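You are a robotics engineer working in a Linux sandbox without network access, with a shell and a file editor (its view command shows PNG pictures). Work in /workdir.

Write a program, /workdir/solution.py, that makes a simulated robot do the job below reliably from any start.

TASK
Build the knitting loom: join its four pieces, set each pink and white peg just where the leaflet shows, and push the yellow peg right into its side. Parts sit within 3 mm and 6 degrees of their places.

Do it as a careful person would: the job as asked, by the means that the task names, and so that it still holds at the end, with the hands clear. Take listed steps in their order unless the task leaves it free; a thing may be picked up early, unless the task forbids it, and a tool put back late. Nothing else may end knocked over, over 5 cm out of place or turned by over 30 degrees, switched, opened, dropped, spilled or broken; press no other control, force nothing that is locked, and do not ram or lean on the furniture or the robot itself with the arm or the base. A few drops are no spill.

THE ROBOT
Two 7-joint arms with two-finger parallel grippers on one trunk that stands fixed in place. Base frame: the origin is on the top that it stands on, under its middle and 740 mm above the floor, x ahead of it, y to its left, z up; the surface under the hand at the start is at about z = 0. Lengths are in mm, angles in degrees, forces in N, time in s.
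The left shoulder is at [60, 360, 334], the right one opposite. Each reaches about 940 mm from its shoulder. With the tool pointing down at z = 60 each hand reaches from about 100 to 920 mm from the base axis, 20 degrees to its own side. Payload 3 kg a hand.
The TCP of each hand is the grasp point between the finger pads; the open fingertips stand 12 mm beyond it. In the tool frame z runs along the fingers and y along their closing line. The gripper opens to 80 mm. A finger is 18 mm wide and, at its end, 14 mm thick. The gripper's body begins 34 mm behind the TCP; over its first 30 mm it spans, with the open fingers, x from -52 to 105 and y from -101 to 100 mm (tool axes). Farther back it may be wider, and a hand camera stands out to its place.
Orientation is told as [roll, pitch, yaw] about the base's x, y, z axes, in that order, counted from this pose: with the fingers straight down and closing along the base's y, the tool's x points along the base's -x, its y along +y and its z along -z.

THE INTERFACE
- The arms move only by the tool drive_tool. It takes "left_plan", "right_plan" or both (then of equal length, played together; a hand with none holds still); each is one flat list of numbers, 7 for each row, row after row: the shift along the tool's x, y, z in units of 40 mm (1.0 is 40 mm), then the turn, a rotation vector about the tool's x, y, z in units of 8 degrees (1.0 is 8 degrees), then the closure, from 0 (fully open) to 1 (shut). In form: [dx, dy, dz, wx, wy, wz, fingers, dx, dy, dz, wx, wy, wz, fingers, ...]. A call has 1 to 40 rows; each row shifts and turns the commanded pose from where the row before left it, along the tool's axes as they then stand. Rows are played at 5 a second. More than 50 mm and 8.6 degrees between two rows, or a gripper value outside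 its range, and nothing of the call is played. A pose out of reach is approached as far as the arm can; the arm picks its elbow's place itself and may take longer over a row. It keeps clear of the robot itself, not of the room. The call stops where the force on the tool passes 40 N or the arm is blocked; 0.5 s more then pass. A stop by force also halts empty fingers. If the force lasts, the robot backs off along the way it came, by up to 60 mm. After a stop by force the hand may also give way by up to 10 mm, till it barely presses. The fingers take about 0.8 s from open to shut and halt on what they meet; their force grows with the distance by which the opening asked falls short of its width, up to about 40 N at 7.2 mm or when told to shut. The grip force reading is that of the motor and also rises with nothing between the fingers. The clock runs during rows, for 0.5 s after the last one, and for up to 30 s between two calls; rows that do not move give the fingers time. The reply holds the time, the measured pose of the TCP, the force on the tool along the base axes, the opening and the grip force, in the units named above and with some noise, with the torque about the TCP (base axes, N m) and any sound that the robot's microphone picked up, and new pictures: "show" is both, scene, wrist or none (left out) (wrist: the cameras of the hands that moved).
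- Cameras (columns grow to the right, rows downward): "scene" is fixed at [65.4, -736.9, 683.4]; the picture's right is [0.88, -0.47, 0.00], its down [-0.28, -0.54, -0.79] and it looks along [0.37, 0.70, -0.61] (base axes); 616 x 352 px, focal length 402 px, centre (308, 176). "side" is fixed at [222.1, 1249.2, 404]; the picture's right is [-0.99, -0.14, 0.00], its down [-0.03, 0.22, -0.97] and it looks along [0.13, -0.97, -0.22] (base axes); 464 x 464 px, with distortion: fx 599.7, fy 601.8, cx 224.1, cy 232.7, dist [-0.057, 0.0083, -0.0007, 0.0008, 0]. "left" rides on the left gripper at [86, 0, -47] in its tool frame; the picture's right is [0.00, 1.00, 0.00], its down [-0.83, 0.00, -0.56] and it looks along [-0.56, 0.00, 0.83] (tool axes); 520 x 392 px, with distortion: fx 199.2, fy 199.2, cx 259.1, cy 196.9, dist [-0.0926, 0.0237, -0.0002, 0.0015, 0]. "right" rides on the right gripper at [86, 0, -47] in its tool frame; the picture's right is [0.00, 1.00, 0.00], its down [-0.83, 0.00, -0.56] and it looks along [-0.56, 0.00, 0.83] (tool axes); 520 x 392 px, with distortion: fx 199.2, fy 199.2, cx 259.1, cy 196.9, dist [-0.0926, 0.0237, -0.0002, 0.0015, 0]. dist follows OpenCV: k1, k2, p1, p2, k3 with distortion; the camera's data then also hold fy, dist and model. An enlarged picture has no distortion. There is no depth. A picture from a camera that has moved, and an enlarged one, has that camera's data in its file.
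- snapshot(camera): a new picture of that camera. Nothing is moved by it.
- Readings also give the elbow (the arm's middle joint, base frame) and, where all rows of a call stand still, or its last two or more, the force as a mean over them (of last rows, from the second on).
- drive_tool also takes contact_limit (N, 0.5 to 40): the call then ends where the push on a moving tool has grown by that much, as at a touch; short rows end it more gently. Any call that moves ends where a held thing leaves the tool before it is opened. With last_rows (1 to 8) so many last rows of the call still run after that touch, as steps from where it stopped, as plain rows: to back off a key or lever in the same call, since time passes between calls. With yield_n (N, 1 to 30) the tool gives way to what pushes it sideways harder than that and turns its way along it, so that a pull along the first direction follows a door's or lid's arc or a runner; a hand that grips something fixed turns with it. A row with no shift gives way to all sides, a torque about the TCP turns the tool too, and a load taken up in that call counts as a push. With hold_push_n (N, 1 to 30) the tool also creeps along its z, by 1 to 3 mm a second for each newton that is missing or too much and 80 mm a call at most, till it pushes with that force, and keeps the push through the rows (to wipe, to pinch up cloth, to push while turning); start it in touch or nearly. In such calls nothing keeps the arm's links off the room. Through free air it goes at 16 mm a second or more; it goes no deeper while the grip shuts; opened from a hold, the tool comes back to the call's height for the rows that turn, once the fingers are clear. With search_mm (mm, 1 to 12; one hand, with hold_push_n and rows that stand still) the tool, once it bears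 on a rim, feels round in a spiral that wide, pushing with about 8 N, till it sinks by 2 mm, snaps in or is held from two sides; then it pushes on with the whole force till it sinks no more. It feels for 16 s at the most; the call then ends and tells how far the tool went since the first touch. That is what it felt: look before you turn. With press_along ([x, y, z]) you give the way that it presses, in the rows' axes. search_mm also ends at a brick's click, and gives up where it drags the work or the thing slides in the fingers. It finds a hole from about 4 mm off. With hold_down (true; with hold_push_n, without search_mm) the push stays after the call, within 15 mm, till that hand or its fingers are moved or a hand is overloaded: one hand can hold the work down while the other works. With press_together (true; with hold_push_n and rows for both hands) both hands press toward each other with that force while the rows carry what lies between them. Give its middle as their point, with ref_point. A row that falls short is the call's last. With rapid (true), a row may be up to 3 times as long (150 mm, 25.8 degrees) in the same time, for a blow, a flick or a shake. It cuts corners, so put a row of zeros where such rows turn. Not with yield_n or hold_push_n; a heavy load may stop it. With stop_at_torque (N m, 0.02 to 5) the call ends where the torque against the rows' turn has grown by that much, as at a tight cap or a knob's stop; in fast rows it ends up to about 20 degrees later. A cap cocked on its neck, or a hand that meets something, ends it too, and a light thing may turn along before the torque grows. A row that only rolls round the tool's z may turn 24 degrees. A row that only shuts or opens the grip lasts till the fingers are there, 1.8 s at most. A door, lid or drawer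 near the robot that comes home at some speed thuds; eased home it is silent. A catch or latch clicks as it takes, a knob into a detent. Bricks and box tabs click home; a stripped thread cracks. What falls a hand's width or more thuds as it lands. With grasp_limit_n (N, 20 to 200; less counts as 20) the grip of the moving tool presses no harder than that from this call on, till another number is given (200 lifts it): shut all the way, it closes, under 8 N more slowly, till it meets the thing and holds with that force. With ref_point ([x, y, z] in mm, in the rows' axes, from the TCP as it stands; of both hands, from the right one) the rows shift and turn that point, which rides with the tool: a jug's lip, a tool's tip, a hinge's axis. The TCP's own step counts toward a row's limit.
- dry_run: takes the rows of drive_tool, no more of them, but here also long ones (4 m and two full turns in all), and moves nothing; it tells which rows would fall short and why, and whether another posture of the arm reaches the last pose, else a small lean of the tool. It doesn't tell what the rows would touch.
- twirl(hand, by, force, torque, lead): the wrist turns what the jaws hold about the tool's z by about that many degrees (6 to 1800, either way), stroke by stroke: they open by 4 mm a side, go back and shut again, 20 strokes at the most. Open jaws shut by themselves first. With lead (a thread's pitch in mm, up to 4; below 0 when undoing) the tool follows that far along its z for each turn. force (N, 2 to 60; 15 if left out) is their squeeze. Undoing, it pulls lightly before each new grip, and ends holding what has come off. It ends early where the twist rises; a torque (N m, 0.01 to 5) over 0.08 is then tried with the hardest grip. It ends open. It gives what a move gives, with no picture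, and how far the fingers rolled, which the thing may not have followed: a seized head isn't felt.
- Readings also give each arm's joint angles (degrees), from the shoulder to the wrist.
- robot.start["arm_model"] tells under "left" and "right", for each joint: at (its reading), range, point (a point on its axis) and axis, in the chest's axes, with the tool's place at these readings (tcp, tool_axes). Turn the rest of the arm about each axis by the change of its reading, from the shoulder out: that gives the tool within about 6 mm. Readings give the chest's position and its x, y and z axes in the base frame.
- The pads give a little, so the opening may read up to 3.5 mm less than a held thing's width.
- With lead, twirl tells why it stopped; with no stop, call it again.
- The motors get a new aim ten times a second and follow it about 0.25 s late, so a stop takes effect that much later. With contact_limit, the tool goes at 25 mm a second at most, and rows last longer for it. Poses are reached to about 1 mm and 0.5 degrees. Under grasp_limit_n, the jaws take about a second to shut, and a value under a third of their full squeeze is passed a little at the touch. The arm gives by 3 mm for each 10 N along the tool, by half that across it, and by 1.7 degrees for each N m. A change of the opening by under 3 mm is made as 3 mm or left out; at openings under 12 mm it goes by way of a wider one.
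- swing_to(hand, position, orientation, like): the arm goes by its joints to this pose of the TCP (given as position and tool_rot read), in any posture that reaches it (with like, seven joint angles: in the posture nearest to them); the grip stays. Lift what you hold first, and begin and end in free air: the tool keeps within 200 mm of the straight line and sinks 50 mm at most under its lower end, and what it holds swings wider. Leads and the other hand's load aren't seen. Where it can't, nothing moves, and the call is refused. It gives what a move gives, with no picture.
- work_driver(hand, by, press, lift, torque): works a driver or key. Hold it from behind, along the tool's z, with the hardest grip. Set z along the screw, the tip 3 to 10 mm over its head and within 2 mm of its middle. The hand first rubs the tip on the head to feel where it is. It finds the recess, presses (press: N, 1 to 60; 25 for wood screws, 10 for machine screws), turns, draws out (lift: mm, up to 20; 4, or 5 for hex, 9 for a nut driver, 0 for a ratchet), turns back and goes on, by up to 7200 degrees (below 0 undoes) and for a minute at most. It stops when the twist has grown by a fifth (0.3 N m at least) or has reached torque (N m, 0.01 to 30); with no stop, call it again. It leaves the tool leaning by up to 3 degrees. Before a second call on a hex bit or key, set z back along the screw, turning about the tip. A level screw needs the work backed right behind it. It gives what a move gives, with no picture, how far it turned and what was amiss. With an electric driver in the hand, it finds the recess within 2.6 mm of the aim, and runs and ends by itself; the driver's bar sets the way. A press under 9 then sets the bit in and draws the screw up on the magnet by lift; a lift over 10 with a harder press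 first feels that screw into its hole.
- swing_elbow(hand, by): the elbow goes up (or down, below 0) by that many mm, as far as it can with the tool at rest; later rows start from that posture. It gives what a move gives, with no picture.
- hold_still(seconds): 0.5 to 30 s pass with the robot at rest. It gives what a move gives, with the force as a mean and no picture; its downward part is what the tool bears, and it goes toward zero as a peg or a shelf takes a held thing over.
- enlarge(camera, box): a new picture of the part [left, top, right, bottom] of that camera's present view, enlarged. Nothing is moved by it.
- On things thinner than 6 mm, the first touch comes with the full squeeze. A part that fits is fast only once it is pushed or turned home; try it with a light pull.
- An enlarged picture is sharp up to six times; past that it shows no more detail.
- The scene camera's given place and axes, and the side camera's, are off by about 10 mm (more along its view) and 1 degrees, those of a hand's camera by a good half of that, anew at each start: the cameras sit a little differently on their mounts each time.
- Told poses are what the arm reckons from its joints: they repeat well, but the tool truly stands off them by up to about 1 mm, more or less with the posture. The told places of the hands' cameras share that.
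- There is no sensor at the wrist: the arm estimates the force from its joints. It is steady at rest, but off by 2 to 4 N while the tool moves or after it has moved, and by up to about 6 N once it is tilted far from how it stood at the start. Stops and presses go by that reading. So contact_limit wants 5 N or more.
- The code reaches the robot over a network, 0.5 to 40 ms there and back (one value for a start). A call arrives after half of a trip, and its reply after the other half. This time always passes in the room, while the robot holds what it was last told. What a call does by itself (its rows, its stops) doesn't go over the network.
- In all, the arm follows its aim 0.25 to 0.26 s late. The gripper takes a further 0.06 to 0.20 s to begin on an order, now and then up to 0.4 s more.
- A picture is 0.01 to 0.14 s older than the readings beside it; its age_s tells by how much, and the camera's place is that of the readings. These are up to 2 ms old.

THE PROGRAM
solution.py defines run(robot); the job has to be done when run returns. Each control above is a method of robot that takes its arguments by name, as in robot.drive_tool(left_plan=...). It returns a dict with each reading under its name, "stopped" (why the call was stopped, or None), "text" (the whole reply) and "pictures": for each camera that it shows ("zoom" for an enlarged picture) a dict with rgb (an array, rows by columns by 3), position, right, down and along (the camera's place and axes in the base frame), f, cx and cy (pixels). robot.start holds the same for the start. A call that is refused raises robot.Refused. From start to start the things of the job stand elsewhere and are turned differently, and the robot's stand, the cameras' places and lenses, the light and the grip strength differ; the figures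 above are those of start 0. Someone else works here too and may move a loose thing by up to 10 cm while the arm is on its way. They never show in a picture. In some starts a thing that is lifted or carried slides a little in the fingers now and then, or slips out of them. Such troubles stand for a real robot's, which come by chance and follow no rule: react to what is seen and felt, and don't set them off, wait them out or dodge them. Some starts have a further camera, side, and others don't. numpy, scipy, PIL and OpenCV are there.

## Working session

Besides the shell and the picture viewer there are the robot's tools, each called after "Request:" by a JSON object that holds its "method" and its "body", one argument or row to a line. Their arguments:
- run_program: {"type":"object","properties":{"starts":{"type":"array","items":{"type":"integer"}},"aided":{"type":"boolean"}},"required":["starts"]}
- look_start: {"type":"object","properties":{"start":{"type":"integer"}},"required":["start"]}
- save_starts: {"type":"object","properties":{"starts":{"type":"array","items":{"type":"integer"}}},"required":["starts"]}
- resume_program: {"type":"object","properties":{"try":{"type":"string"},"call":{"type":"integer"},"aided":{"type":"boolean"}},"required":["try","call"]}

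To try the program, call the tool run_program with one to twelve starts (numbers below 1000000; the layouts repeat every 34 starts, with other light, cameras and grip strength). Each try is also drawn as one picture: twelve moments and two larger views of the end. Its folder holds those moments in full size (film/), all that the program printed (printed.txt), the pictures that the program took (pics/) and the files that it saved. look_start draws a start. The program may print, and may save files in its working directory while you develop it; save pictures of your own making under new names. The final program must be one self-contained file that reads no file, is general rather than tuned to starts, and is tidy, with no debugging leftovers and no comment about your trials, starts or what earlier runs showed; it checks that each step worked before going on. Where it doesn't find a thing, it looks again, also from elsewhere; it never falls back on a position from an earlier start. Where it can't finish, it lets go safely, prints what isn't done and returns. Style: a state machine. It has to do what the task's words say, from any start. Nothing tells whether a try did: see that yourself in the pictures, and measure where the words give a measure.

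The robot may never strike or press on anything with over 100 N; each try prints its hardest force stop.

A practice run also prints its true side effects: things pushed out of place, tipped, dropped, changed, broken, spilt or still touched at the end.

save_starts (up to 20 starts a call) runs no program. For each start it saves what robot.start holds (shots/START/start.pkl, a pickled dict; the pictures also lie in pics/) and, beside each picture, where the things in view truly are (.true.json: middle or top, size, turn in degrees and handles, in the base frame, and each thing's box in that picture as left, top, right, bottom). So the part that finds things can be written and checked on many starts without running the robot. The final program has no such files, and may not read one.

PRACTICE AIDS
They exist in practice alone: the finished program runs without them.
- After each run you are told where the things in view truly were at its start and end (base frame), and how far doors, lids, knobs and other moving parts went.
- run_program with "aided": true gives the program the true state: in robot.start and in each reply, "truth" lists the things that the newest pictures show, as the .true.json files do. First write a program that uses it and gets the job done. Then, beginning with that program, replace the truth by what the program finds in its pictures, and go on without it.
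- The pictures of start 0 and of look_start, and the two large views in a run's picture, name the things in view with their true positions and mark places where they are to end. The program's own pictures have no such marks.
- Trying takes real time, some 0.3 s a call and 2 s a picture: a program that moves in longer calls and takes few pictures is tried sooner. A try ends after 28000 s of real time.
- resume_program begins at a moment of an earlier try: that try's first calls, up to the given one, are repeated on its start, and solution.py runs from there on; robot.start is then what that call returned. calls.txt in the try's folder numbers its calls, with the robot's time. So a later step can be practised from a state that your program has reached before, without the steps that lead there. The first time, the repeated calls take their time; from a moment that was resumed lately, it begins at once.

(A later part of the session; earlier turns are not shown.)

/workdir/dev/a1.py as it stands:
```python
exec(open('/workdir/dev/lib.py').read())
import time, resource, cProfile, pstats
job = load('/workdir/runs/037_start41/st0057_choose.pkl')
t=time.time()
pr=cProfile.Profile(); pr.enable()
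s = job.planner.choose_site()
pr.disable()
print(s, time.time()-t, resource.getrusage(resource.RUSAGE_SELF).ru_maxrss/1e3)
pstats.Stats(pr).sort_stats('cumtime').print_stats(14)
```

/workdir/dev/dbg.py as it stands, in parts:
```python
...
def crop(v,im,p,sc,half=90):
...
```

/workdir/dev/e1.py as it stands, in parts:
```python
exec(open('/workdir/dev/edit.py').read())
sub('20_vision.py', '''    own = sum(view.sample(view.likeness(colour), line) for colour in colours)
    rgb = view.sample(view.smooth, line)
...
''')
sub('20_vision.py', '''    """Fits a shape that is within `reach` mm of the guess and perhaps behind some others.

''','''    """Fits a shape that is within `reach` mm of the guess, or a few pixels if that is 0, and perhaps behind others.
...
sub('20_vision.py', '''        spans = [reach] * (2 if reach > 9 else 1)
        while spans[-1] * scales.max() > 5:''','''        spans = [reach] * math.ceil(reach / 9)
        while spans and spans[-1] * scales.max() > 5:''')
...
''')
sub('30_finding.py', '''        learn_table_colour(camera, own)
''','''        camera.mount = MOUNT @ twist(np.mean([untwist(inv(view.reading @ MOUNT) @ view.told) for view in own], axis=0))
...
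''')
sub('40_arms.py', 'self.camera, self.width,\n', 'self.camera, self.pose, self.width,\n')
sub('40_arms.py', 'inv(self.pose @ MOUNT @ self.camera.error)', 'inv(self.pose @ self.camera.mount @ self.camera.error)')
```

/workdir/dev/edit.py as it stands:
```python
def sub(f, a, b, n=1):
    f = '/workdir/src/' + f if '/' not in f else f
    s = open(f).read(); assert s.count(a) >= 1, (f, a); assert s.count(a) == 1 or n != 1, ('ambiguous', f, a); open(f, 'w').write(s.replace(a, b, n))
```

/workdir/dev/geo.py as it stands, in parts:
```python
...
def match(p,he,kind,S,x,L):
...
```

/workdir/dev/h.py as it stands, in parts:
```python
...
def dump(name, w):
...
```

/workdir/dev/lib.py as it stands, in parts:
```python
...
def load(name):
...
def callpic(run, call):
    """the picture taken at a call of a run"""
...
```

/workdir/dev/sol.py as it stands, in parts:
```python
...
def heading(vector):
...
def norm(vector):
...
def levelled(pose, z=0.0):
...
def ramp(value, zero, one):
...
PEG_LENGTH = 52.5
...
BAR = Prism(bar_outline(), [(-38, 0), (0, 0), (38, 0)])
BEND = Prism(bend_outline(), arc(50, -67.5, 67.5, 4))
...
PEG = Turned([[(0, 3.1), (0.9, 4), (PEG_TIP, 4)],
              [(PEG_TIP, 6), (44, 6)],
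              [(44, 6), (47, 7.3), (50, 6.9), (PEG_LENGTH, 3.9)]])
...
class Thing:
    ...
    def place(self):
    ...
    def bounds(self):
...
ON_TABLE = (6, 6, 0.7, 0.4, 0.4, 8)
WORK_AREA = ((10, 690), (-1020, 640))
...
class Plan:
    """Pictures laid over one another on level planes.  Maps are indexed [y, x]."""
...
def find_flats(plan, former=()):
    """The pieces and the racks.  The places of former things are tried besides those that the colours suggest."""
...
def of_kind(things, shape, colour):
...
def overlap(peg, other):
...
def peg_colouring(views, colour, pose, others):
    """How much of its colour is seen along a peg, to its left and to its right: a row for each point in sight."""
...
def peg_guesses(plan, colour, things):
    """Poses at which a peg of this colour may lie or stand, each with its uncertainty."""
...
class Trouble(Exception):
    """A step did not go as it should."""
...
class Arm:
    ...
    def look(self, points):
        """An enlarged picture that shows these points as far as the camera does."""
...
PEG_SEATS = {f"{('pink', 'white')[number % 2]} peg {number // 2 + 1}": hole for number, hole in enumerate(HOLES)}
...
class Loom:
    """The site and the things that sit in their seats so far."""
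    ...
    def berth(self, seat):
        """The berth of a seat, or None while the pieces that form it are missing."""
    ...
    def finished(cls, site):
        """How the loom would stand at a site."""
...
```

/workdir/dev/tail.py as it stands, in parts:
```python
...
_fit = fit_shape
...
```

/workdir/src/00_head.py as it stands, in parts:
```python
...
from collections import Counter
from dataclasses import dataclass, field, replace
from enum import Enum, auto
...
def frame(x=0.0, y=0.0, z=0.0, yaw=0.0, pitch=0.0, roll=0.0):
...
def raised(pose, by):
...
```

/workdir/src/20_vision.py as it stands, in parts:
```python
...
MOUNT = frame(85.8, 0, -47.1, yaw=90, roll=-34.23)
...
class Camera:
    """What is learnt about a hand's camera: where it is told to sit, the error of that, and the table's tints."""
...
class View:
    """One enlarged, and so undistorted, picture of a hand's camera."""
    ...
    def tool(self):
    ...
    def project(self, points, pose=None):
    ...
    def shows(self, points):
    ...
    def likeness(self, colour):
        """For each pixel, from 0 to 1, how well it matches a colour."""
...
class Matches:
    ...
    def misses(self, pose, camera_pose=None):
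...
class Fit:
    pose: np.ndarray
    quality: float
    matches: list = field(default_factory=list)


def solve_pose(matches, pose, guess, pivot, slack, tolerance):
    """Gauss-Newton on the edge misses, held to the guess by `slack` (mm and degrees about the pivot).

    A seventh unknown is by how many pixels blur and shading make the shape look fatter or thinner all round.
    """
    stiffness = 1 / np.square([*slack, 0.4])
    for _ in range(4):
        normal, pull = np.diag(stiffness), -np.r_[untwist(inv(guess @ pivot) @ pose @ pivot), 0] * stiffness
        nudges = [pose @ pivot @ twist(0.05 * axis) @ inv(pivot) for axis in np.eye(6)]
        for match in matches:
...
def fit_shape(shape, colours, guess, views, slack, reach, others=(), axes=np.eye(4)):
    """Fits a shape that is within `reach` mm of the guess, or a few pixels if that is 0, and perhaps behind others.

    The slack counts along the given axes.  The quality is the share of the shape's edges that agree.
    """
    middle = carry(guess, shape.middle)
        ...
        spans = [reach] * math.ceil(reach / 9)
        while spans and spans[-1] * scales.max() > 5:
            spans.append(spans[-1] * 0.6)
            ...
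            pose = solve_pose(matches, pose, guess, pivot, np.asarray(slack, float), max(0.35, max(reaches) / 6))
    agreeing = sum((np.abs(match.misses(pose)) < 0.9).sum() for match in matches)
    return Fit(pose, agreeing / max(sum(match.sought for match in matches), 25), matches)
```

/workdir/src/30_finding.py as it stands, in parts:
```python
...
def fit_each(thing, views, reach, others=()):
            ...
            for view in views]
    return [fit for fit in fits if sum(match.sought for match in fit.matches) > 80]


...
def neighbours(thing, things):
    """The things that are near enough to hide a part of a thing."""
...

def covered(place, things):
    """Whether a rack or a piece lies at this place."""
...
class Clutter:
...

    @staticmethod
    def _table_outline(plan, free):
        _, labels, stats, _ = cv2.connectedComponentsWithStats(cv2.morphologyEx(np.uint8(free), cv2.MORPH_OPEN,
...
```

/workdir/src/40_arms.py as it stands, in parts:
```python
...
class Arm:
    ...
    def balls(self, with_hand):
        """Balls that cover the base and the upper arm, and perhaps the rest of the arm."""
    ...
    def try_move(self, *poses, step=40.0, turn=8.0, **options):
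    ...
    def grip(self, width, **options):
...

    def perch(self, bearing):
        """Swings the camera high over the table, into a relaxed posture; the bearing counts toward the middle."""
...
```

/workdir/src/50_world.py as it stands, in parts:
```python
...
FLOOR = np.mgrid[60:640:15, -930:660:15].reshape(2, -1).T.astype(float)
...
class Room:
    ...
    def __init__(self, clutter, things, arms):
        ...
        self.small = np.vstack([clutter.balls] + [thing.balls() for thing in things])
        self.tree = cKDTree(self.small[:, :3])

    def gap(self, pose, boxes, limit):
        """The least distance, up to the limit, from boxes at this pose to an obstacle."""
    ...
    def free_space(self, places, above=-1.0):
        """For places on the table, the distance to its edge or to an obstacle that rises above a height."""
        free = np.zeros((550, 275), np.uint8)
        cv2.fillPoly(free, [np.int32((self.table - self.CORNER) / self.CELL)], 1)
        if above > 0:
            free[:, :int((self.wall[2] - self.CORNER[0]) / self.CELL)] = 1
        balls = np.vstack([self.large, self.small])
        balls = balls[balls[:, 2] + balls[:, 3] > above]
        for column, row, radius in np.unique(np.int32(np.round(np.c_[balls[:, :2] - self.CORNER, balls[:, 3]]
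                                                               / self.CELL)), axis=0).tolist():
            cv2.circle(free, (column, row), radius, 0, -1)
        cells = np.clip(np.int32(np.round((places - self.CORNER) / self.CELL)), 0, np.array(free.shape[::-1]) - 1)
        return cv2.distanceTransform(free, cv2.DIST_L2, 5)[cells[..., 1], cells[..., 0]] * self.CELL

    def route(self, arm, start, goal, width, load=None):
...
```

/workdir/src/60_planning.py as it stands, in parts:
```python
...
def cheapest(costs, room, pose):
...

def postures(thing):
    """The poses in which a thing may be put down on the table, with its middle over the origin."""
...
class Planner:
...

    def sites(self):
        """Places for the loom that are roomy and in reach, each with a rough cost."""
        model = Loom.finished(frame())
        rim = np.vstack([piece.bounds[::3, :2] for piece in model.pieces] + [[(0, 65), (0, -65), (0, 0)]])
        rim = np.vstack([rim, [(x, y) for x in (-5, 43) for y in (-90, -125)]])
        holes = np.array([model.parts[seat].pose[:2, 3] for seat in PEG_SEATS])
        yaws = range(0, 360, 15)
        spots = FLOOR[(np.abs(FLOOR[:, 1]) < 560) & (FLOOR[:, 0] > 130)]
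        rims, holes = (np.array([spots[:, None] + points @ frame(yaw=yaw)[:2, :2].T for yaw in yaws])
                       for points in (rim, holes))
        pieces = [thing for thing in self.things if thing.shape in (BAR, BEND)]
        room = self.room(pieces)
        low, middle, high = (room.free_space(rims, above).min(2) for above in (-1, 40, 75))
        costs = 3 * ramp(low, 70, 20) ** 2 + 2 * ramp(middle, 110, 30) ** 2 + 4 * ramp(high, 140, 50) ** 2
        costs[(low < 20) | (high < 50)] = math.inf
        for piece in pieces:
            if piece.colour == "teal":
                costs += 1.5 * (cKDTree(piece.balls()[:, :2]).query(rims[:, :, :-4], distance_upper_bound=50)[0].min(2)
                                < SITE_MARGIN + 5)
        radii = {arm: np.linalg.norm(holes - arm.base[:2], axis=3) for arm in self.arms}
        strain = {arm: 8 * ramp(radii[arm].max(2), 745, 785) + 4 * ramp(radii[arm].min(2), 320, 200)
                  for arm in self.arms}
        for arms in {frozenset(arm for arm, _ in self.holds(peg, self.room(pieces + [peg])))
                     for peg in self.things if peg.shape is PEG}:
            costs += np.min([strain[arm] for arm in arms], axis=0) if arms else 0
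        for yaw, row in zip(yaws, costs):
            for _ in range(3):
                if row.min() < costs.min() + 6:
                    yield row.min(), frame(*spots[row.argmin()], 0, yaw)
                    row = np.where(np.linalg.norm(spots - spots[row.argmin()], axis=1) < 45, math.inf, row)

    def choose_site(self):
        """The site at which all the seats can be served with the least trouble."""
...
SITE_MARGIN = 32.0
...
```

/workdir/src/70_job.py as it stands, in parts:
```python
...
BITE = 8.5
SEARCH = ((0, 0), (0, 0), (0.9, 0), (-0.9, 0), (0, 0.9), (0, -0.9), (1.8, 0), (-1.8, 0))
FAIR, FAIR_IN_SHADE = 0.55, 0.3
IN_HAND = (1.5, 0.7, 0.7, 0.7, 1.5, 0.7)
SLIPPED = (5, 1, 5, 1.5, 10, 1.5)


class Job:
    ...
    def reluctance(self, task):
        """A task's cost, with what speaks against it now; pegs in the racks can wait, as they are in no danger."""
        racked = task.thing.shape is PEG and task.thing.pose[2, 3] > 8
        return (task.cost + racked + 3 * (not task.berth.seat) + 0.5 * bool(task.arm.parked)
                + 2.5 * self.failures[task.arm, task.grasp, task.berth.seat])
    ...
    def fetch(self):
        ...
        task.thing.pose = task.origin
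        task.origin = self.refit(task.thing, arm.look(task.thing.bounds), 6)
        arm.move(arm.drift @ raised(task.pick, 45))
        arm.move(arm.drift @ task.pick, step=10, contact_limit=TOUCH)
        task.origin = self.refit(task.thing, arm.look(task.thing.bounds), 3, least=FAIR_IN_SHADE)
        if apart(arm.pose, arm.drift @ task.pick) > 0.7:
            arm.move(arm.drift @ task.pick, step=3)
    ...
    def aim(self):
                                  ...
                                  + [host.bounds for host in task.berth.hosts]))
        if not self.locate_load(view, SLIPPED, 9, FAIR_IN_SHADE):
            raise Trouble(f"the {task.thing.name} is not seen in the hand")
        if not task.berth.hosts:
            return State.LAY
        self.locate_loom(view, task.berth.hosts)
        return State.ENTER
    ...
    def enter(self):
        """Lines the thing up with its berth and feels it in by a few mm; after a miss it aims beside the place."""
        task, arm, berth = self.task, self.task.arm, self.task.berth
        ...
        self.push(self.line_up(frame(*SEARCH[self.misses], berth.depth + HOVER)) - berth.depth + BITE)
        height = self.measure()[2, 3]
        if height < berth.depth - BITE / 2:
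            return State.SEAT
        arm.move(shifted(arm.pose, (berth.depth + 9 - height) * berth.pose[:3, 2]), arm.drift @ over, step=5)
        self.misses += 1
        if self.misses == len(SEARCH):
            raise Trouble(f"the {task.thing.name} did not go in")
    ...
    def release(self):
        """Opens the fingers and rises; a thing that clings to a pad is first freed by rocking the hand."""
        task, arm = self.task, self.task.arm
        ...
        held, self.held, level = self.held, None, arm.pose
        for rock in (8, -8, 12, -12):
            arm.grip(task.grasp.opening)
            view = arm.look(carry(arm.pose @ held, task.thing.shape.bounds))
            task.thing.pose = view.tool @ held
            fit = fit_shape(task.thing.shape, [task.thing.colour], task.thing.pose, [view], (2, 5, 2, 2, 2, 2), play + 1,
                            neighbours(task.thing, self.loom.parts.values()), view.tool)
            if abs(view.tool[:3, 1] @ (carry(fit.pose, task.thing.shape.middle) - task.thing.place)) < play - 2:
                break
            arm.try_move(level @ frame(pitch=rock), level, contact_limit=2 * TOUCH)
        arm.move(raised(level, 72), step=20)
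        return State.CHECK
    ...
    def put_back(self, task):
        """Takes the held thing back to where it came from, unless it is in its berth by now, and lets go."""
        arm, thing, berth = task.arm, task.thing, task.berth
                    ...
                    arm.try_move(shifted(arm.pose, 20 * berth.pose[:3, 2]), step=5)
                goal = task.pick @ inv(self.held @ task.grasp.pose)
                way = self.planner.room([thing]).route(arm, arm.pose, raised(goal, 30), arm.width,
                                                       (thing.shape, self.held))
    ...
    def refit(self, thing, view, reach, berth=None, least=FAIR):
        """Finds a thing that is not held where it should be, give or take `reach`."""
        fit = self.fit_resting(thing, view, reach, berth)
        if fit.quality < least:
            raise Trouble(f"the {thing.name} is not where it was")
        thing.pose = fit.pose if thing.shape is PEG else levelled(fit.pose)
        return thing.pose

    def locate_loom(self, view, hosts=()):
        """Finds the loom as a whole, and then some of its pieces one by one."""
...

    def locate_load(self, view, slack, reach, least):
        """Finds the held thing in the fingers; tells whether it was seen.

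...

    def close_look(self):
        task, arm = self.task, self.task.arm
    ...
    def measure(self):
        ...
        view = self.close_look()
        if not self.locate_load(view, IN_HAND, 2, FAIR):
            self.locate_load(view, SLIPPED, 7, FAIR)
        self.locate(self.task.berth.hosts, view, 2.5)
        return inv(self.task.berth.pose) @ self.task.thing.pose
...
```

View /tmp/m.png

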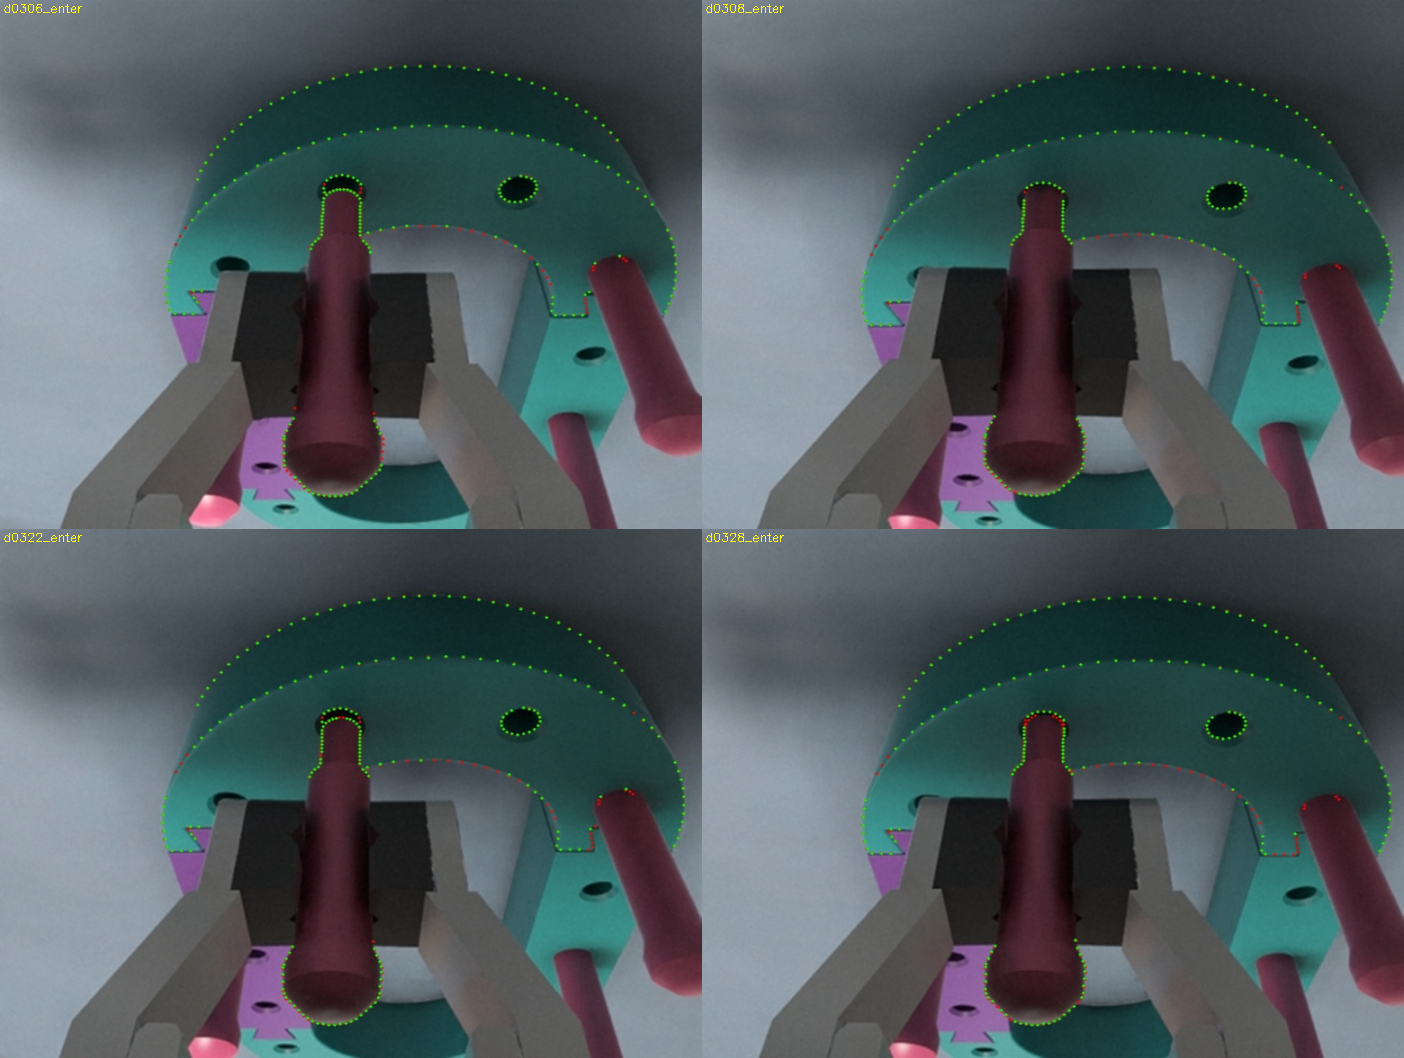

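```bash
cd /workdir && ls runs/037_start43/film | tail -4; grep -h "seated yellow" runs/03[07]*/log.txt; python3 - <<'E'
from PIL import Image
import glob
fs=sorted(glob.glob('/workdir/runs/037_start43/film/*'))
im=Image.open('/workdir/runs/037_start43/film.png'); print(im.size)
w,h=im.size; im.crop((0,int(h*0.55),w,h)).save('/tmp/m.png')
E
```

```text
08_575s.png
09_718s.png
10_995s.png
11_1086s.png
  seated yellow peg misfit 1.45 [-1.12 -0.06  1.23]
  seated yellow peg misfit 1.19 [-0.15 -0.02  1.2 ]
  seated yellow peg misfit 1.52 [-1.25  0.09  1.52]
  seated yellow peg misfit 1.2 [-1.04  0.21  1.21]
  seated yellow peg misfit 0.93 [-0.75 -0.01  0.93]
  seated yellow peg misfit 1.5 [-1.49  0.05  1.5 ]
(1280, 1000)
```

View /tmp/m.png

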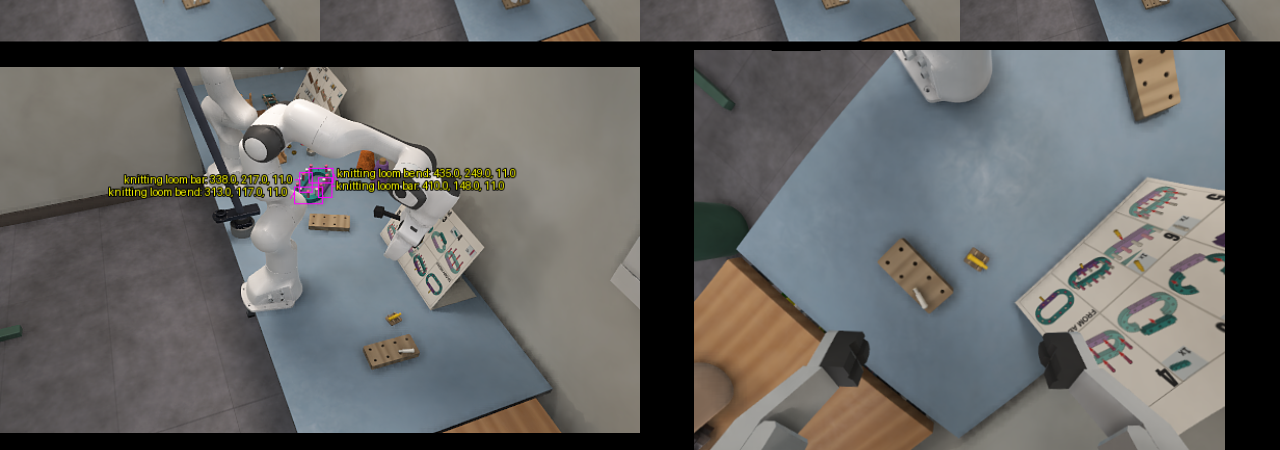

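```bash
cd /workdir && cat dev/r_find.sh dev/data.py; cat dev/t_find.py 2>/dev/null | head -60
```

```text
(OMP_NUM_THREADS=1 python3 t_find.py 0 0 1 2 4 8 10 > o1.txt 2>&1 &  OMP_NUM_THREADS=1 python3 t_find.py 1 12 14 17 22 23 25 > o2.txt 2>&1; wait); cat o1.txt o2.txt
import pickle,glob,cv2,numpy as np,json,os
ST=[('right',a) for a in(-80,-45,-10,25,60)]+[('left',a) for a in(-45,-10,25,60)]
def pic(f):
    j=json.load(open(f[:-3]+'json')); j={k:(np.array(v) if isinstance(v,list) else v) for k,v in j.items()}
    j['rgb']=cv2.imread(f)[...,::-1].copy(); return j
def survey(s):
    d=f'/workdir/runs/010_start{s}'; fs=sorted(f for f in glob.glob(d+'/pics/*.png') if not os.path.basename(f).startswith('000'))
    return [(h,[pic(f) for f in fs[5*k:5*k+5]],pickle.load(open(f'{d}/sv_{h}{a}.pkl','rb'))[1]) for k,(h,a) in enumerate(ST)]
STARTS=[0,1,2,4,8,10,12,14,17,22,23,25]
from dbg import *
import time
sys.path.insert(0,'..'); from tr import truth
for s in map(int,sys.argv[2:]):
    V,C=survey_views(s); t=time.time(); cams=list(C.values())
    calibrate_on_fingers(V)
    P=Plan(V,WORK_AREA)
    things=find_flats(P); n0=len(things); calibrate_on_things(V,things); things=find_flats(P); T=truth(s)
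    err=lambda p:min(norm(np.array(t['centre'])-p.place) for t in T)
    print(s,n0,' '.join(f"{err(th):.1f}" for th in things if th.shape is not RACK), end=' | ')
    for c in('pink','white','yellow'):
        pg=find_pegs(P,c,things); things+=pg
        print(c,''.join('L' if not p.upright else 'R' if p.pose[2,3]>5 else 'S' for p in pg),end=' ')
    print('missed',[t['centre'] for t in T if min(norm(np.array(t['centre'])-p.place) for p in things)>3],round(time.time()-t,1), flush=True)
    pickle.dump(([c.error for c in cams],[(th.colour,[BAR,BEND,RACK,PEG].index(th.shape),th.pose) for th in things]),open(f'cal{s}.pkl','wb'))
```

```bash
cd /workdir && cat > dev/e2.py <<'E'
exec(open('/workdir/dev/edit.py').read())
J='70_job.py'
# --- Fit knows how much was in sight
sub('20_vision.py','''    quality: float
    matches: list = field(default_factory=list)
''','''    matches: list

    @property
    def sought(self):
        """How many edge points were in sight."""
        return sum(match.sought for match in self.matches)

    @cached_property
    def quality(self):
        """The share of them that agree with the pictures."""
        return sum((np.abs(match.misses(self.pose)) < 0.9).sum() for match in self.matches) / max(self.sought, 25)
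''')
sub('20_vision.py','''    The slack counts along the given axes.  The quality is the share of the shape's edges that agree.
''','''    The slack counts along the given axes.
''')
sub('20_vision.py','''    agreeing = sum((np.abs(match.misses(pose)) < 0.9).sum() for match in matches)
    return Fit(pose, agreeing / max(sum(match.sought for match in matches), 25), matches)''','''    return Fit(pose, matches)''')
sub('20_vision.py','''    """Fits a shape that is within `reach` mm of the guess, or a few pixels if that is 0, and perhaps behind others.
''','''    """Fits a shape that is within `reach` mm of the guess and perhaps behind some others.
''')
sub('20_vision.py','while spans and spans[-1]','while spans[-1]')
sub('00_head.py','dataclass, field, replace','dataclass, replace')
sub('30_finding.py','if sum(match.sought for match in fit.matches) > 80]','if fit.sought > 80]')
# --- load
sub(J,'''FAIR, FAIR_IN_SHADE = 0.55, 0.3
IN_HAND = (1.5, 0.7, 0.7, 0.7, 1.5, 0.7)
SLIPPED = (5, 1, 5, 1.5, 10, 1.5)
''','''FAIR, POOR = 0.55, 0.3
IN_HAND = (1.5, 0.7, 0.7, 0.7, 1.5, 0.7)
SLIPPED = (5, 1, 5, 1.5, 10, 1.5)
# What may have become of a held thing: how far it has sunk, the slack and the reach of its fit, and how unlikely it is.
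SLIPS = ((0, IN_HAND, 2, 0.0), (3, IN_HAND, 2, 0.1), (6, IN_HAND, 2, 0.1), (-3, IN_HAND, 2, 0.1), (0, SLIPPED, 9, 0.15))
''')
a=open('/workdir/src/'+J).read()
old=a[a.index('    def locate_load('):a.index('    def close_look(')]
sub(J,old,'''    def locate_load(self, view):
        """Finds the held thing in the fingers, and tells how well it fits.

        Its pose at gripping stays the guess for later pictures, unless it has clearly slipped.
        """
        thing, best = self.task.thing, POOR
        thing.pose = view.tool @ self.held
        gripped, others = view.tool @ self.gripped, neighbours(thing, self.loom.parts.values())
        for sunk, slack, reach, doubt in SLIPS:
            if best < 1 - doubt:
                fit = fit_shape(thing.shape, [thing.colour], raised(gripped, -sunk), [view], slack, reach, others,
                                view.tool)
                if fit.quality - doubt > best and (fit.quality > FAIR or not doubt):
                    best, thing.pose, self.held = fit.quality - doubt, fit.pose, inv(view.tool) @ fit.pose
                    self.gripped = self.held if doubt else self.gripped
        return best > POOR

''')
sub(J,'''Finds the held thing in the fingers, and tells how well it fits.''','''Finds the held thing in the fingers; tells whether it was seen.''')
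sub(J,'''        if not self.locate_load(view, IN_HAND, 2, FAIR):
            self.locate_load(view, SLIPPED, 7, FAIR)
''','''        self.locate_load(view)
''')
sub(J,'''        if not self.locate_load(view, SLIPPED, 9, FAIR_IN_SHADE):
            raise Trouble(f"the {task.thing.name} is not seen in the hand")
        if not task.berth.hosts:
            return State.LAY
''','''        seen = self.locate_load(view)
        if not task.berth.hosts:
            return State.LAY
        if not seen:
            raise Trouble(f"the {task.thing.name} is not seen in the hand")
''')
# --- fetch
sub(J,'''        task.origin = self.refit(task.thing, arm.look(task.thing.bounds), 6)
''','''        view = arm.look(task.thing.bounds)
        if self.lies_reversed(task.thing, view):
            return State.CHOOSE
        task.origin = self.refit(task.thing, view, 6)
''')
sub(J,'''        task.origin = self.refit(task.thing, arm.look(task.thing.bounds), 3, least=FAIR_IN_SHADE)
''','''        view = arm.look(task.thing.bounds)
        if self.fit_resting(task.thing, view, 3).sought > 40:
            task.origin = self.refit(task.thing, view, 3, least=POOR)
''')
sub(J,'''    def locate_loom(self''','''    def lies_reversed(self, thing, view):
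        """Whether a lying peg turns out to have its head at the other end; its pose is then put right."""
        if thing.shape is not PEG or thing.upright:
            return False
        other_way = replace(thing, pose=thing.pose @ frame(z=PEG_LENGTH, roll=180))
        own, other = (self.fit_resting(peg, view, 6, thing) for peg in (thing, other_way))
        if other.quality > max(own.quality + 0.1, FAIR):
            thing.pose = other.pose
        return thing.pose is other.pose

    def locate_loom(self''')
E
python3 dev/e2.py && grep -n "fit_resting\|refit(" src/70_job.py
```

```text
123:                self.refit(bar, view, 6)
231:        task.origin = self.refit(task.thing, view, 6)
235:        if self.fit_resting(task.thing, view, 3).sought > 40:
236:            task.origin = self.refit(task.thing, view, 3, least=POOR)
327:        self.refit(task.thing, view, 6, berth)
359:        fit = self.fit_resting(thing, view, 4, self.loom.berth(seat))
471:    def fit_resting(self, thing, view, reach, berth=None):
483:    def refit(self, thing, view, reach, berth=None, least=FAIR):
485:        fit = self.fit_resting(thing, view, reach, berth)
496:        own, other = (self.fit_resting(peg, view, 6, thing) for peg in (thing, other_way))
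```

```bash
cd /workdir && cat > dev/e3.py <<'E'
exec(open('/workdir/dev/edit.py').read())
J='70_job.py'
sub(J,'''        view = arm.look(task.thing.bounds)
        if self.fit_resting(task.thing, view, 3).sought > 40:
            task.origin = self.refit(task.thing, view, 3, least=POOR)
''','''        task.origin = self.refit(task.thing, arm.look(task.thing.bounds), 3, least=POOR)
''')
sub(J,'''        """Finds a thing that is not held where it should be, give or take `reach`."""
        fit = self.fit_resting(thing, view, reach, berth)
        if fit.quality < least:
            raise Trouble(f"the {thing.name} is not where it was")
        thing.pose = fit.pose if thing.shape is PEG else levelled(fit.pose)
''','''        """Finds a thing that is not held where it should be, give or take `reach`, unless it is out of sight."""
        fit = self.fit_resting(thing, view, reach, berth)
        if fit.sought > 25:
            if fit.quality < least:
                raise Trouble(f"the {thing.name} is not where it was")
            thing.pose = fit.pose if thing.shape is PEG else levelled(fit.pose)
''')
sub(J,'''        other_way = replace(thing, pose=thing.pose @ frame(z=PEG_LENGTH, roll=180))
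        own, other = (self.fit_resting(peg, view, 6, thing) for peg in (thing, other_way))
        if other.quality > max(own.quality + 0.1, FAIR):
            thing.pose = other.pose
        return thing.pose is other.pose
''','''        pose, own = thing.pose, self.fit_resting(thing, view, 6)
        thing.pose = end_for_end(pose)
        other = self.fit_resting(thing, view, 6)
        better = other.quality > max(own.quality + 0.1, FAIR)
        thing.pose = other.pose if better else pose
        return better
''')
# --- release: only pegs cling
sub(J,'''"""Opens the fingers and rises; a thing that clings to a pad is first freed by rocking the hand."""''','''"""Opens the fingers and rises; a peg that clings to a pad is first freed by rocking the hand."""''')
sub(J,'''        for rock in (8, -8, 12, -12):
            arm.grip(task.grasp.opening)
            view = arm.look(carry(arm.pose @ held, task.thing.shape.bounds))
            task.thing.pose = view.tool @ held
            fit = fit_shape(task.thing.shape, [task.thing.colour], task.thing.pose, [view], (2, 5, 2, 2, 2, 2), play + 1,
                            neighbours(task.thing, self.loom.parts.values()), view.tool)
            if abs(view.tool[:3, 1] @ (carry(fit.pose, task.thing.shape.middle) - task.thing.place)) < play - 2:
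                break
            arm.try_move(level @ frame(pitch=rock), level, contact_limit=2 * TOUCH)
''','''        task.thing.pose = inv(arm.drift) @ level @ held
        arm.grip(task.grasp.opening)
        for rock in (8, -8, 12, -12):
            if task.thing.shape is not PEG or self.offside(task.thing, play + 1) < play - 2:
                break
            arm.try_move(level @ frame(pitch=rock), level, contact_limit=2 * TOUCH)
''')
sub(J,'''    def close_look(self):''','''    def offside(self, peg, reach):
        """How far a peg between the open fingers has moved toward one of them."""
        view = self.task.arm.look(peg.bounds)
        fit = fit_shape(PEG, [peg.colour], peg.pose, [view], (2, 5, 2, 2, 2, 2), reach,
                        neighbours(peg, self.loom.parts.values()), view.tool)
        return abs(view.tool[:3, 1] @ (carry(fit.pose, PEG.middle) - peg.place)) if fit.quality > POOR else 0.0

    def close_look(self):''')
# --- spiral search on a stall
sub(J,'''        height = self.measure()[2, 3]
        if height < berth.depth - BITE / 2:
''','''        height = self.measure()[2, 3]
        if height > berth.depth - BITE / 2 and berth.seat in PEG_SEATS:
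            arm.feel_round(-berth.pose[:3, 2])
            height = self.measure()[2, 3]
        if height < berth.depth - BITE / 2:
''')
sub(J,'''"""Lines the thing up with its berth and feels it in by a few mm; after a miss it aims beside the place."""''',
 '''"""Lines the thing up with its berth and feels it in; after a miss it aims a little beside the place."""''')
sub('40_arms.py','''    def perch(self''','''    def feel_round(self, direction):
        """Presses in a direction and feels round in a small spiral until the held thing sinks in."""
        self.try_move(None, hold_push_n=9, search_mm=3, press_along=(direction @ self.pose[:3, :3]).tolist())

    def perch(self''')
# --- putting back
sub(J,'''        """Takes the held thing back to where it came from, unless it is in its berth by now, and lets go."""''',
      '''        """Takes the held thing to a place of rest, unless it is in its berth by now, and lets go."""''')
sub(J,'''                goal = task.pick @ inv(self.held @ task.grasp.pose)
''','''                goal = self.planner.resting_place(task) @ inv(self.held)
''')
sub('60_planning.py','''    @staticmethod
    def free_spots(''','''    def resting_place(self, task):
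        """Where to put down a thing that can't be set: where it came from, but a peg from a rack on the table."""
        room, hold = self.room([task.thing]), {(task.arm, task.grasp): 0.0}
        places = [(0.0 if not racked(replace(task.thing, pose=task.origin)) else 20.0, task.pick @ inv(task.grasp.pose))]
        for spot, cost in self.free_spots(room, task.thing, hold) if places[0][0] else []:
            places += [(cost + cheapest(hold, room, pose)[0], pose)
                       for pose in (frame(*spot, 0, yaw) for yaw in range(0, 360, 30))]
        return min(places, key=lambda place: place[0])[1]

    @staticmethod
    def free_spots(''')
sub('60_planning.py','''def postures(thing):''','''def racked(thing):
    return thing.shape is PEG and thing.upright and thing.pose[2, 3] > 5


def postures(thing):''')
sub(J,'''        racked = task.thing.shape is PEG and task.thing.pose[2, 3] > 8
        return (task.cost + racked + 3''','''        return (task.cost + racked(task.thing) + 3''')
# --- memory of the site planner
sub('50_world.py','''        self.tree = cKDTree(self.small[:, :3])
''','''        self.tree = cKDTree(self.small[:, :3])
        self.spaces = {}
''')
sub('50_world.py','''        """For places on the table, the distance to its edge or to an obstacle that rises above a height."""
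        free =''','''        """For places on the table, the distance to its edge or to an obstacle that rises above a height."""
        if above not in self.spaces:
            self.spaces[above] = self._map_space(above)
        space = self.spaces[above]
        cells = np.clip(np.int32(np.round((places - self.CORNER) / self.CELL)), 0, np.array(space.shape[::-1]) - 1)
        return space[cells[..., 1], cells[..., 0]]

    def _map_space(self, above):
        free =''')
sub('50_world.py','''        cells = np.clip(np.int32(np.round((places - self.CORNER) / self.CELL)), 0, np.array(free.shape[::-1]) - 1)
        return cv2.distanceTransform(free, cv2.DIST_L2, 5)[cells[..., 1], cells[..., 0]] * self.CELL
''','''        return cv2.distanceTransform(free, cv2.DIST_L2, 5) * self.CELL
''')
a=open('/workdir/src/60_planning.py').read()
old=a[a.index('    def sites(self):'):a.index('    def choose_site(')]
sub('60_planning.py',old,'''    def sites(self):
        """Places for the loom that are roomy and in reach, each with a rough cost: the best three for each turn."""
        model = Loom.finished(frame())
        ring = np.vstack([piece.bounds[::3] for piece in model.pieces] + [[(0, 65, 0), (0, -65, 0), (0, 0, 0)]])
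        lane = [(x, y, 0) for x in (-5, 43) for y in (-90, -125)]
        holes = [model.parts[seat].pose[:3, 3] for seat in PEG_SEATS]
        spots = FLOOR[(np.abs(FLOOR[:, 1]) < 560) & (FLOOR[:, 0] > 130)]
        pieces = [thing for thing in self.things if thing.shape in (BAR, BEND)]
        teal = [cKDTree(piece.balls()[:, :2]) for piece in pieces if piece.colour == "teal"]
        fetchers = {frozenset(arm for arm, _ in self.holds(peg, self.room(pieces + [peg])))
                    for peg in self.things if peg.shape is PEG}
        room = self.room(pieces)
        for yaw in range(0, 360, 15):
            rings, rims, seats = (spots[:, None] + carry(frame(yaw=yaw), points)[:, :2]
                                  for points in (ring, [*ring, *lane], holes))
            low, middle, high = (room.free_space(rims, above).min(1) for above in (-1, 40, 75))
            costs = 3 * ramp(low, 70, 20) ** 2 + 2 * ramp(middle, 110, 30) ** 2 + 4 * ramp(high, 140, 50) ** 2
            costs[(low < 20) | (high < 50)] = math.inf
            for piece in teal:
                costs += 1.5 * (piece.query(rings, distance_upper_bound=50)[0].min(1) < SITE_MARGIN + 5)
            radii = {arm: np.linalg.norm(seats - arm.base[:2], axis=2) for arm in self.arms}
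            strain = {arm: 8 * ramp(radii[arm].max(1), 745, 785) + 4 * ramp(radii[arm].min(1), 320, 200)
                      for arm in self.arms}
            for arms in filter(None, fetchers):
                costs += np.min([strain[arm] for arm in arms], axis=0)
            for _ in range(3):
                if costs.min() < math.inf:
                    spot = spots[costs.argmin()]
                    yield costs.min(), frame(*spot, 0, yaw)
                    costs[np.linalg.norm(spots - spot, axis=1) < 45] = math.inf

''')
sub('30_finding.py','''def covered(place, things):''','''def end_for_end(pose):
    """A lying peg's pose with head and tip changed over; on a level support the head stays the higher end."""
    slope = math.degrees(math.asin(pose[2, 2]))
    middle = frame(z=PEG_LENGTH / 2)
    return pose @ middle @ frame(roll=180) @ frame(pitch=-2 * slope * (abs(slope) < 5)) @ inv(middle)


def covered(place, things):''')
E
python3 dev/e3.py && cat >> dev/tail.py <<'E'
Camera.mount = MOUNT; Room.spaces = None
E
sed -i 's/^Camera.mount = MOUNT; Room.spaces = None/Camera.mount = MOUNT/' dev/tail.py && bash dev/build.sh dev/tail.py && python3 dev/a1.py | head -5; cat dev/dbg.py | head -30
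```

```text
[[ -0.71  -0.71   0.   420.  ]
 [  0.71  -0.71   0.   195.  ]
 [ -0.     0.     1.     0.  ]
 [  0.     0.     0.     1.  ]] 18.544520139694214 138.44
         10497716 function calls (10481072 primitive calls) in 18.541 seconds
import sys; sys.path.insert(0,'/workdir/dev')
from sol import *
import pickle,glob
np.set_printoptions(precision=2,suppress=True,linewidth=200)
def draw(view,fits,sc=1.5):
    im=cv2.resize(view.rgb[...,::-1],None,fx=sc,fy=sc,interpolation=cv2.INTER_CUBIC)
    for shape,f in fits:
        c=shape.contour(carry(inv(f.pose),view.eye))
        for u in view.project(carry(f.pose,c.points)): cv2.circle(im,tuple(int(x) for x in np.clip(((u+.5)*sc-.5)*16,-1e6,1e6)),8,(0,0,255),-1,cv2.LINE_AA,4)
        for m in f.matches:
            if m.view is view:
                for u,e in zip(m.pixels,m.misses(f.pose)):
                    if abs(e)<.9: cv2.circle(im,tuple(int(x) for x in ((u+.5)*sc-.5)*16),10,(0,255,0),-1,cv2.LINE_AA,4)
    return im
def sheet(ims,nc,path='/workdir/pics/m.png'):
    H=max(i.shape[0] for i in ims);W=max(i.shape[1] for i in ims)
    M=np.zeros((H*((len(ims)+nc-1)//nc),W*nc,3),np.uint8)
    for k,i in enumerate(ims): M[k//nc*H:k//nc*H+i.shape[0],k%nc*W:k%nc*W+i.shape[1]]=i if i.ndim==3 else i[...,None]
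    cv2.imwrite(path,M)
def arm_balls(rd,own):
    out=[]
    for h in('left','right'):
        y=360 if h=='left' else -360
        pts=[[60,y,0],[60,y,334],rd[h+'_elbow']]
        if h!=own:
            R=frame(0,0,0,*rd[h+'_tool_rot'][::-1])@FINGERS_DOWN; p=np.array(rd[h+'_position'])
            pts+=[p-260*R[:3,2],p-60*R[:3,2]]
        out.append([-25,y,0,108])
        pts=np.array(pts,float)
        for a,b in zip(pts,pts[1:]): out+=[[*q,85] for q in np.linspace(a,b,7)]
```

```bash
cd /workdir && cat > dev/sv.py <<'E'
exec(open('/workdir/dev/lib.py').read())
import re
def surveys(prefix):
    for d in sorted(glob.glob(f'/workdir/runs/{prefix}*')):
        for l in open(d+'/log.txt'):
            if l.startswith('SURVEY'): yield d.split('/')[-1], int(l.split()[2])
def survey_views(run, first):
    """views of a logged survey (with the calibration found then), the job after it, and the things before"""
    d='/workdir/runs/'+run; num=lambda f:int(f.split('/st')[-1][:4])
    sts=sorted(glob.glob(d+'/st*.pkl'))
    job=load([f for f in sts if num(f)>first+30][0])
    prev=[f for f in sts if num(f)<=first]; former=load(prev[-1]) if prev else None
    calls=[c for c in (int(l.split()[0]) for l in open(d+'/calls.txt') if 'enlarge' in l) if c>first][:36]
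    balls=np.array([[-25,y,0,108] for y in(-360,360)]+[[60,y,z,85] for y in(-360,360) for z in range(0,680,55)],float)
    return [View(callpic(run,c), job.rig.arms[k>=20].camera, None, 80, balls) for k,c in enumerate(calls)], job, former
E
cat > dev/b3.py <<'E'
exec(open('/workdir/dev/sv.py').read())
out=[]
for n,(run,first) in enumerate(surveys('037')):
    if n%2!=int(sys.argv[1]): continue
    V,job,former=survey_views(run,first); P=Plan(V,WORK_AREA); t=time.time()
    things=find_flats(P, former.things if former else [])
    for colour in ('pink','white','yellow'):
        C=[]
        for guess,reach in peg_guesses(P,colour,things):
            near=neighbours(Thing(PEG,colour,guess),things)
            fit=_fit(PEG,[colour],guess,V,ON_TABLE,reach,near); sh=peg_colouring(V,colour,fit.pose,near)
            if len(sh)>2: C.append((fit.quality,sh[:,0].mean(),sh[:,1:].mean(0).max(),len(sh),fit.sought,reach,fit.pose))
        out.append((run,first,colour,C,[x.pose for x in of_kind(job.things,PEG,colour)]))
        things+=of_kind(job.things,PEG,colour)
    print(run,first,len([x for x in things if x.shape is not PEG]),round(time.time()-t),flush=True)
pickle.dump(out,open(f'/workdir/dev/b3_{sys.argv[1]}.pkl','wb'))
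E
(OMP_NUM_THREADS=1 python3 dev/b3.py 0 > /tmp/o0.txt 2>&1 & OMP_NUM_THREADS=1 python3 dev/b3.py 1 > /tmp/o1.txt 2>&1; wait); cat /tmp/o0.txt /tmp/o1.txt | tr '\n' ';'
```

```text
037_start37 0 6 20;037_start41 0 6 21;037_start43 532 6 23;037_start43 632 6 22;037_start43 730 6 20;037_start48 0 6 18;037_start56 0 6 19;037_start56 406 6 20;037_start56 752 6 18;037_start57 541 6 20;037_start57 881 6 19;037_start37 592 6 20;037_start43 0 6 21;037_start43 583 6 20;037_start43 681 6 22;037_start44 0 6 19;037_start48 495 6 22;037_start56 321 6 19;037_start56 663 6 20;037_start57 0 6 17;037_start57 822 6 19;037_start63 0 6 20;
```

```bash
cd /workdir && cat > dev/b4.py <<'E'
exec(open('/workdir/dev/lib.py').read())
D=pickle.load(open('/workdir/dev/b3_0.pkl','rb'))+pickle.load(open('/workdir/dev/b3_1.pkl','rb'))
W=560
ims={c:np.full((W,W,3),255,np.uint8) for c in('pink','white','yellow')}
for im in ims.values():
    for k in range(11): cv2.line(im,(30+50*k,30),(30+50*k,530),(225,)*3); cv2.line(im,(30,30+50*k),(530,30+50*k),(225,)*3)
for run,first,colour,C,old in D:
    pegs=[Thing(PEG,colour,p) for p in old]
    for q,c,s,n,sought,reach,pose in C:
        p=Thing(PEG,colour,pose)
        same=any(norm(p.pose[:3,3]-o.pose[:3,3])<4 and p.pose[:3,2]@o.pose[:3,2]>.9 for o in pegs)
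        dup=not same and any(overlap(p,o) for o in pegs)
        col=(0,160,0) if same else (255,160,0) if dup else (0,0,255)
        xy=(int(30+500*q),int(530-500*max(c-s,-0.05)))
        cv2.circle(ims[colour],xy,3 if reach==3 else 2,col,1 if reach==3 else -1)
        if not same and not dup and q>0.55 and c-s>0.15: print(run[-2:],first,colour,'q',round(q,2),'c',round(c,2),round(s,2),n,sought,reach,p.place.round(),'up' if p.upright else 'ly',len(old))
cv2.imwrite('/tmp/m.png',np.hstack(list(ims.values())))
E
python3 dev/b4.py
```

```text
43 532 white q 0.87 c 0.74 0.0 49 427 3 [312. 189.  35.] up 5
43 632 white q 0.82 c 0.7 0.01 42 413 3 [312. 189.  35.] up 5
43 730 white q 0.75 c 0.7 0.0 34 345 3 [312. 189.  36.] up 5
43 583 white q 0.78 c 0.66 0.0 34 343 3 [312. 189.  35.] up 5
43 681 white q 0.86 c 0.75 0.0 49 431 3 [312. 189.  35.] up 5
56 321 white q 0.84 c 0.96 0.39 42 530 6 [ 162. -232.   26.] up 7
```

View /tmp/m.png

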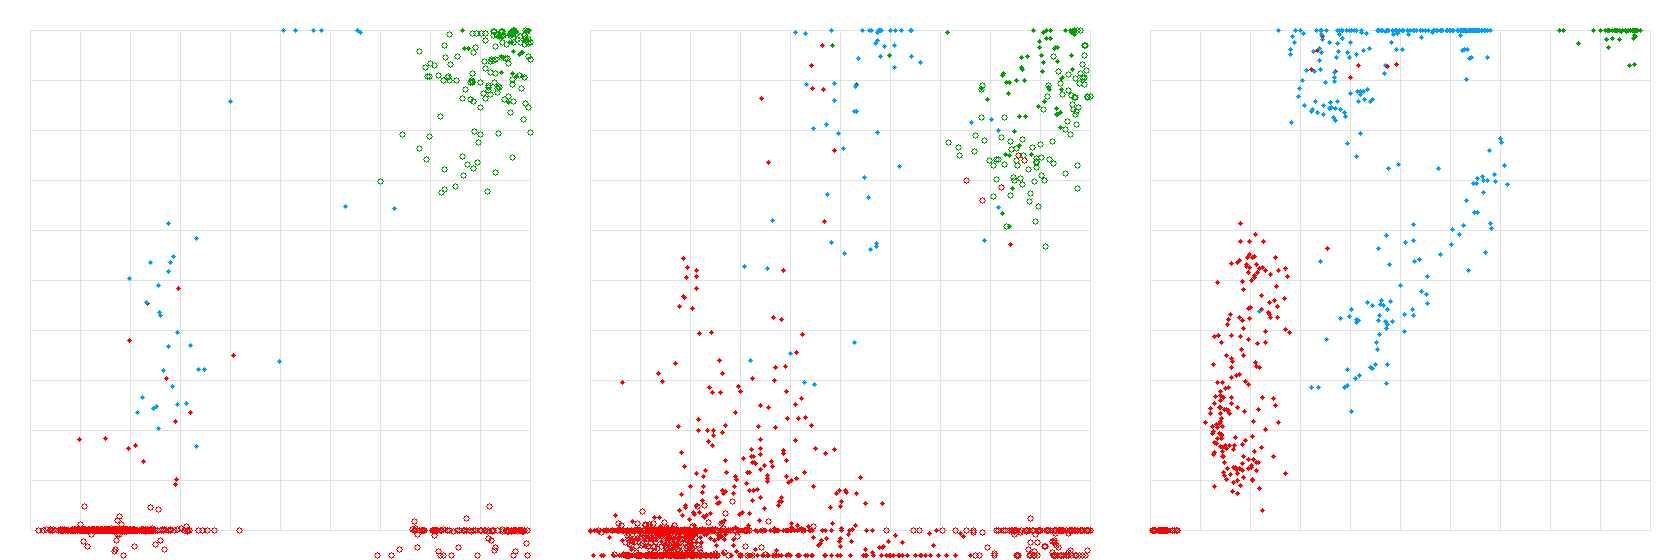

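```bash
cd /workdir && cat > dev/b5.py <<'E'
exec(open('/workdir/dev/sv.py').read())
D=pickle.load(open('/workdir/dev/b3_0.pkl','rb'))+pickle.load(open('/workdir/dev/b3_1.pkl','rb'))
for run,first,colour,C,old in D:
    for o in old:
        o=Thing(PEG,colour,o)
        c=sorted([(round(float(q),2),round(float(cc-s),2),n,sought,*p[:3,3].round(),round(heading(p[:3,2])),round(p[2,2],1)) for q,cc,s,n,sought,reach,p in C if overlap(Thing(PEG,colour,p),o)],reverse=True)
        if not c or c[0][0]<0.74 : print(run[-2:],first,colour,o.place.round(),o.upright,[tuple(map(float,x)) for x in c[:3]])
V,job,_=survey_views('037_start56',321)
ims=[]
for v in V:
    p=np.array([150,-238,10.])
    if v.shows(p[None])[0]:
        u=np.int32(v.project(p)); a=np.pad(v.rgb[...,::-1],((50,50),(50,50),(0,0)))[u[1]:u[1]+100,u[0]:u[0]+100]
        b=np.pad(np.uint8(255*v.likeness('white')),50)[u[1]:u[1]+100,u[0]:u[0]+100]
        ims.append(cv2.resize(np.vstack([a,np.dstack([b]*3)]),None,fx=2,fy=2))
cv2.imwrite('/tmp/m.png',np.hstack(ims[:8]))
E
python3 dev/b5.py
```

```text
57 881 white [417.  25.  34.] True [(0.72, 0.77, 42.0, 432.0, 417.0, 25.0, 10.0, 4.0, 1.0)]
56 321 white [  21. -593.    5.] False [(0.51, 0.76, 17.0, 286.0, -10.0, -595.0, 4.0, 4.0, 0.0), (0.49, 0.97, 14.0, 305.0, 48.0, -595.0, 5.0, 176.0, 0.0), (0.48, 0.57, 19.0, 310.0, 3.0, -594.0, 5.0, 3.0, 0.0)]
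57 822 pink [303.  72.  34.] True [(0.7, 0.7, 51.0, 488.0, 303.0, 71.0, 8.0, 97.0, 1.0)]
```

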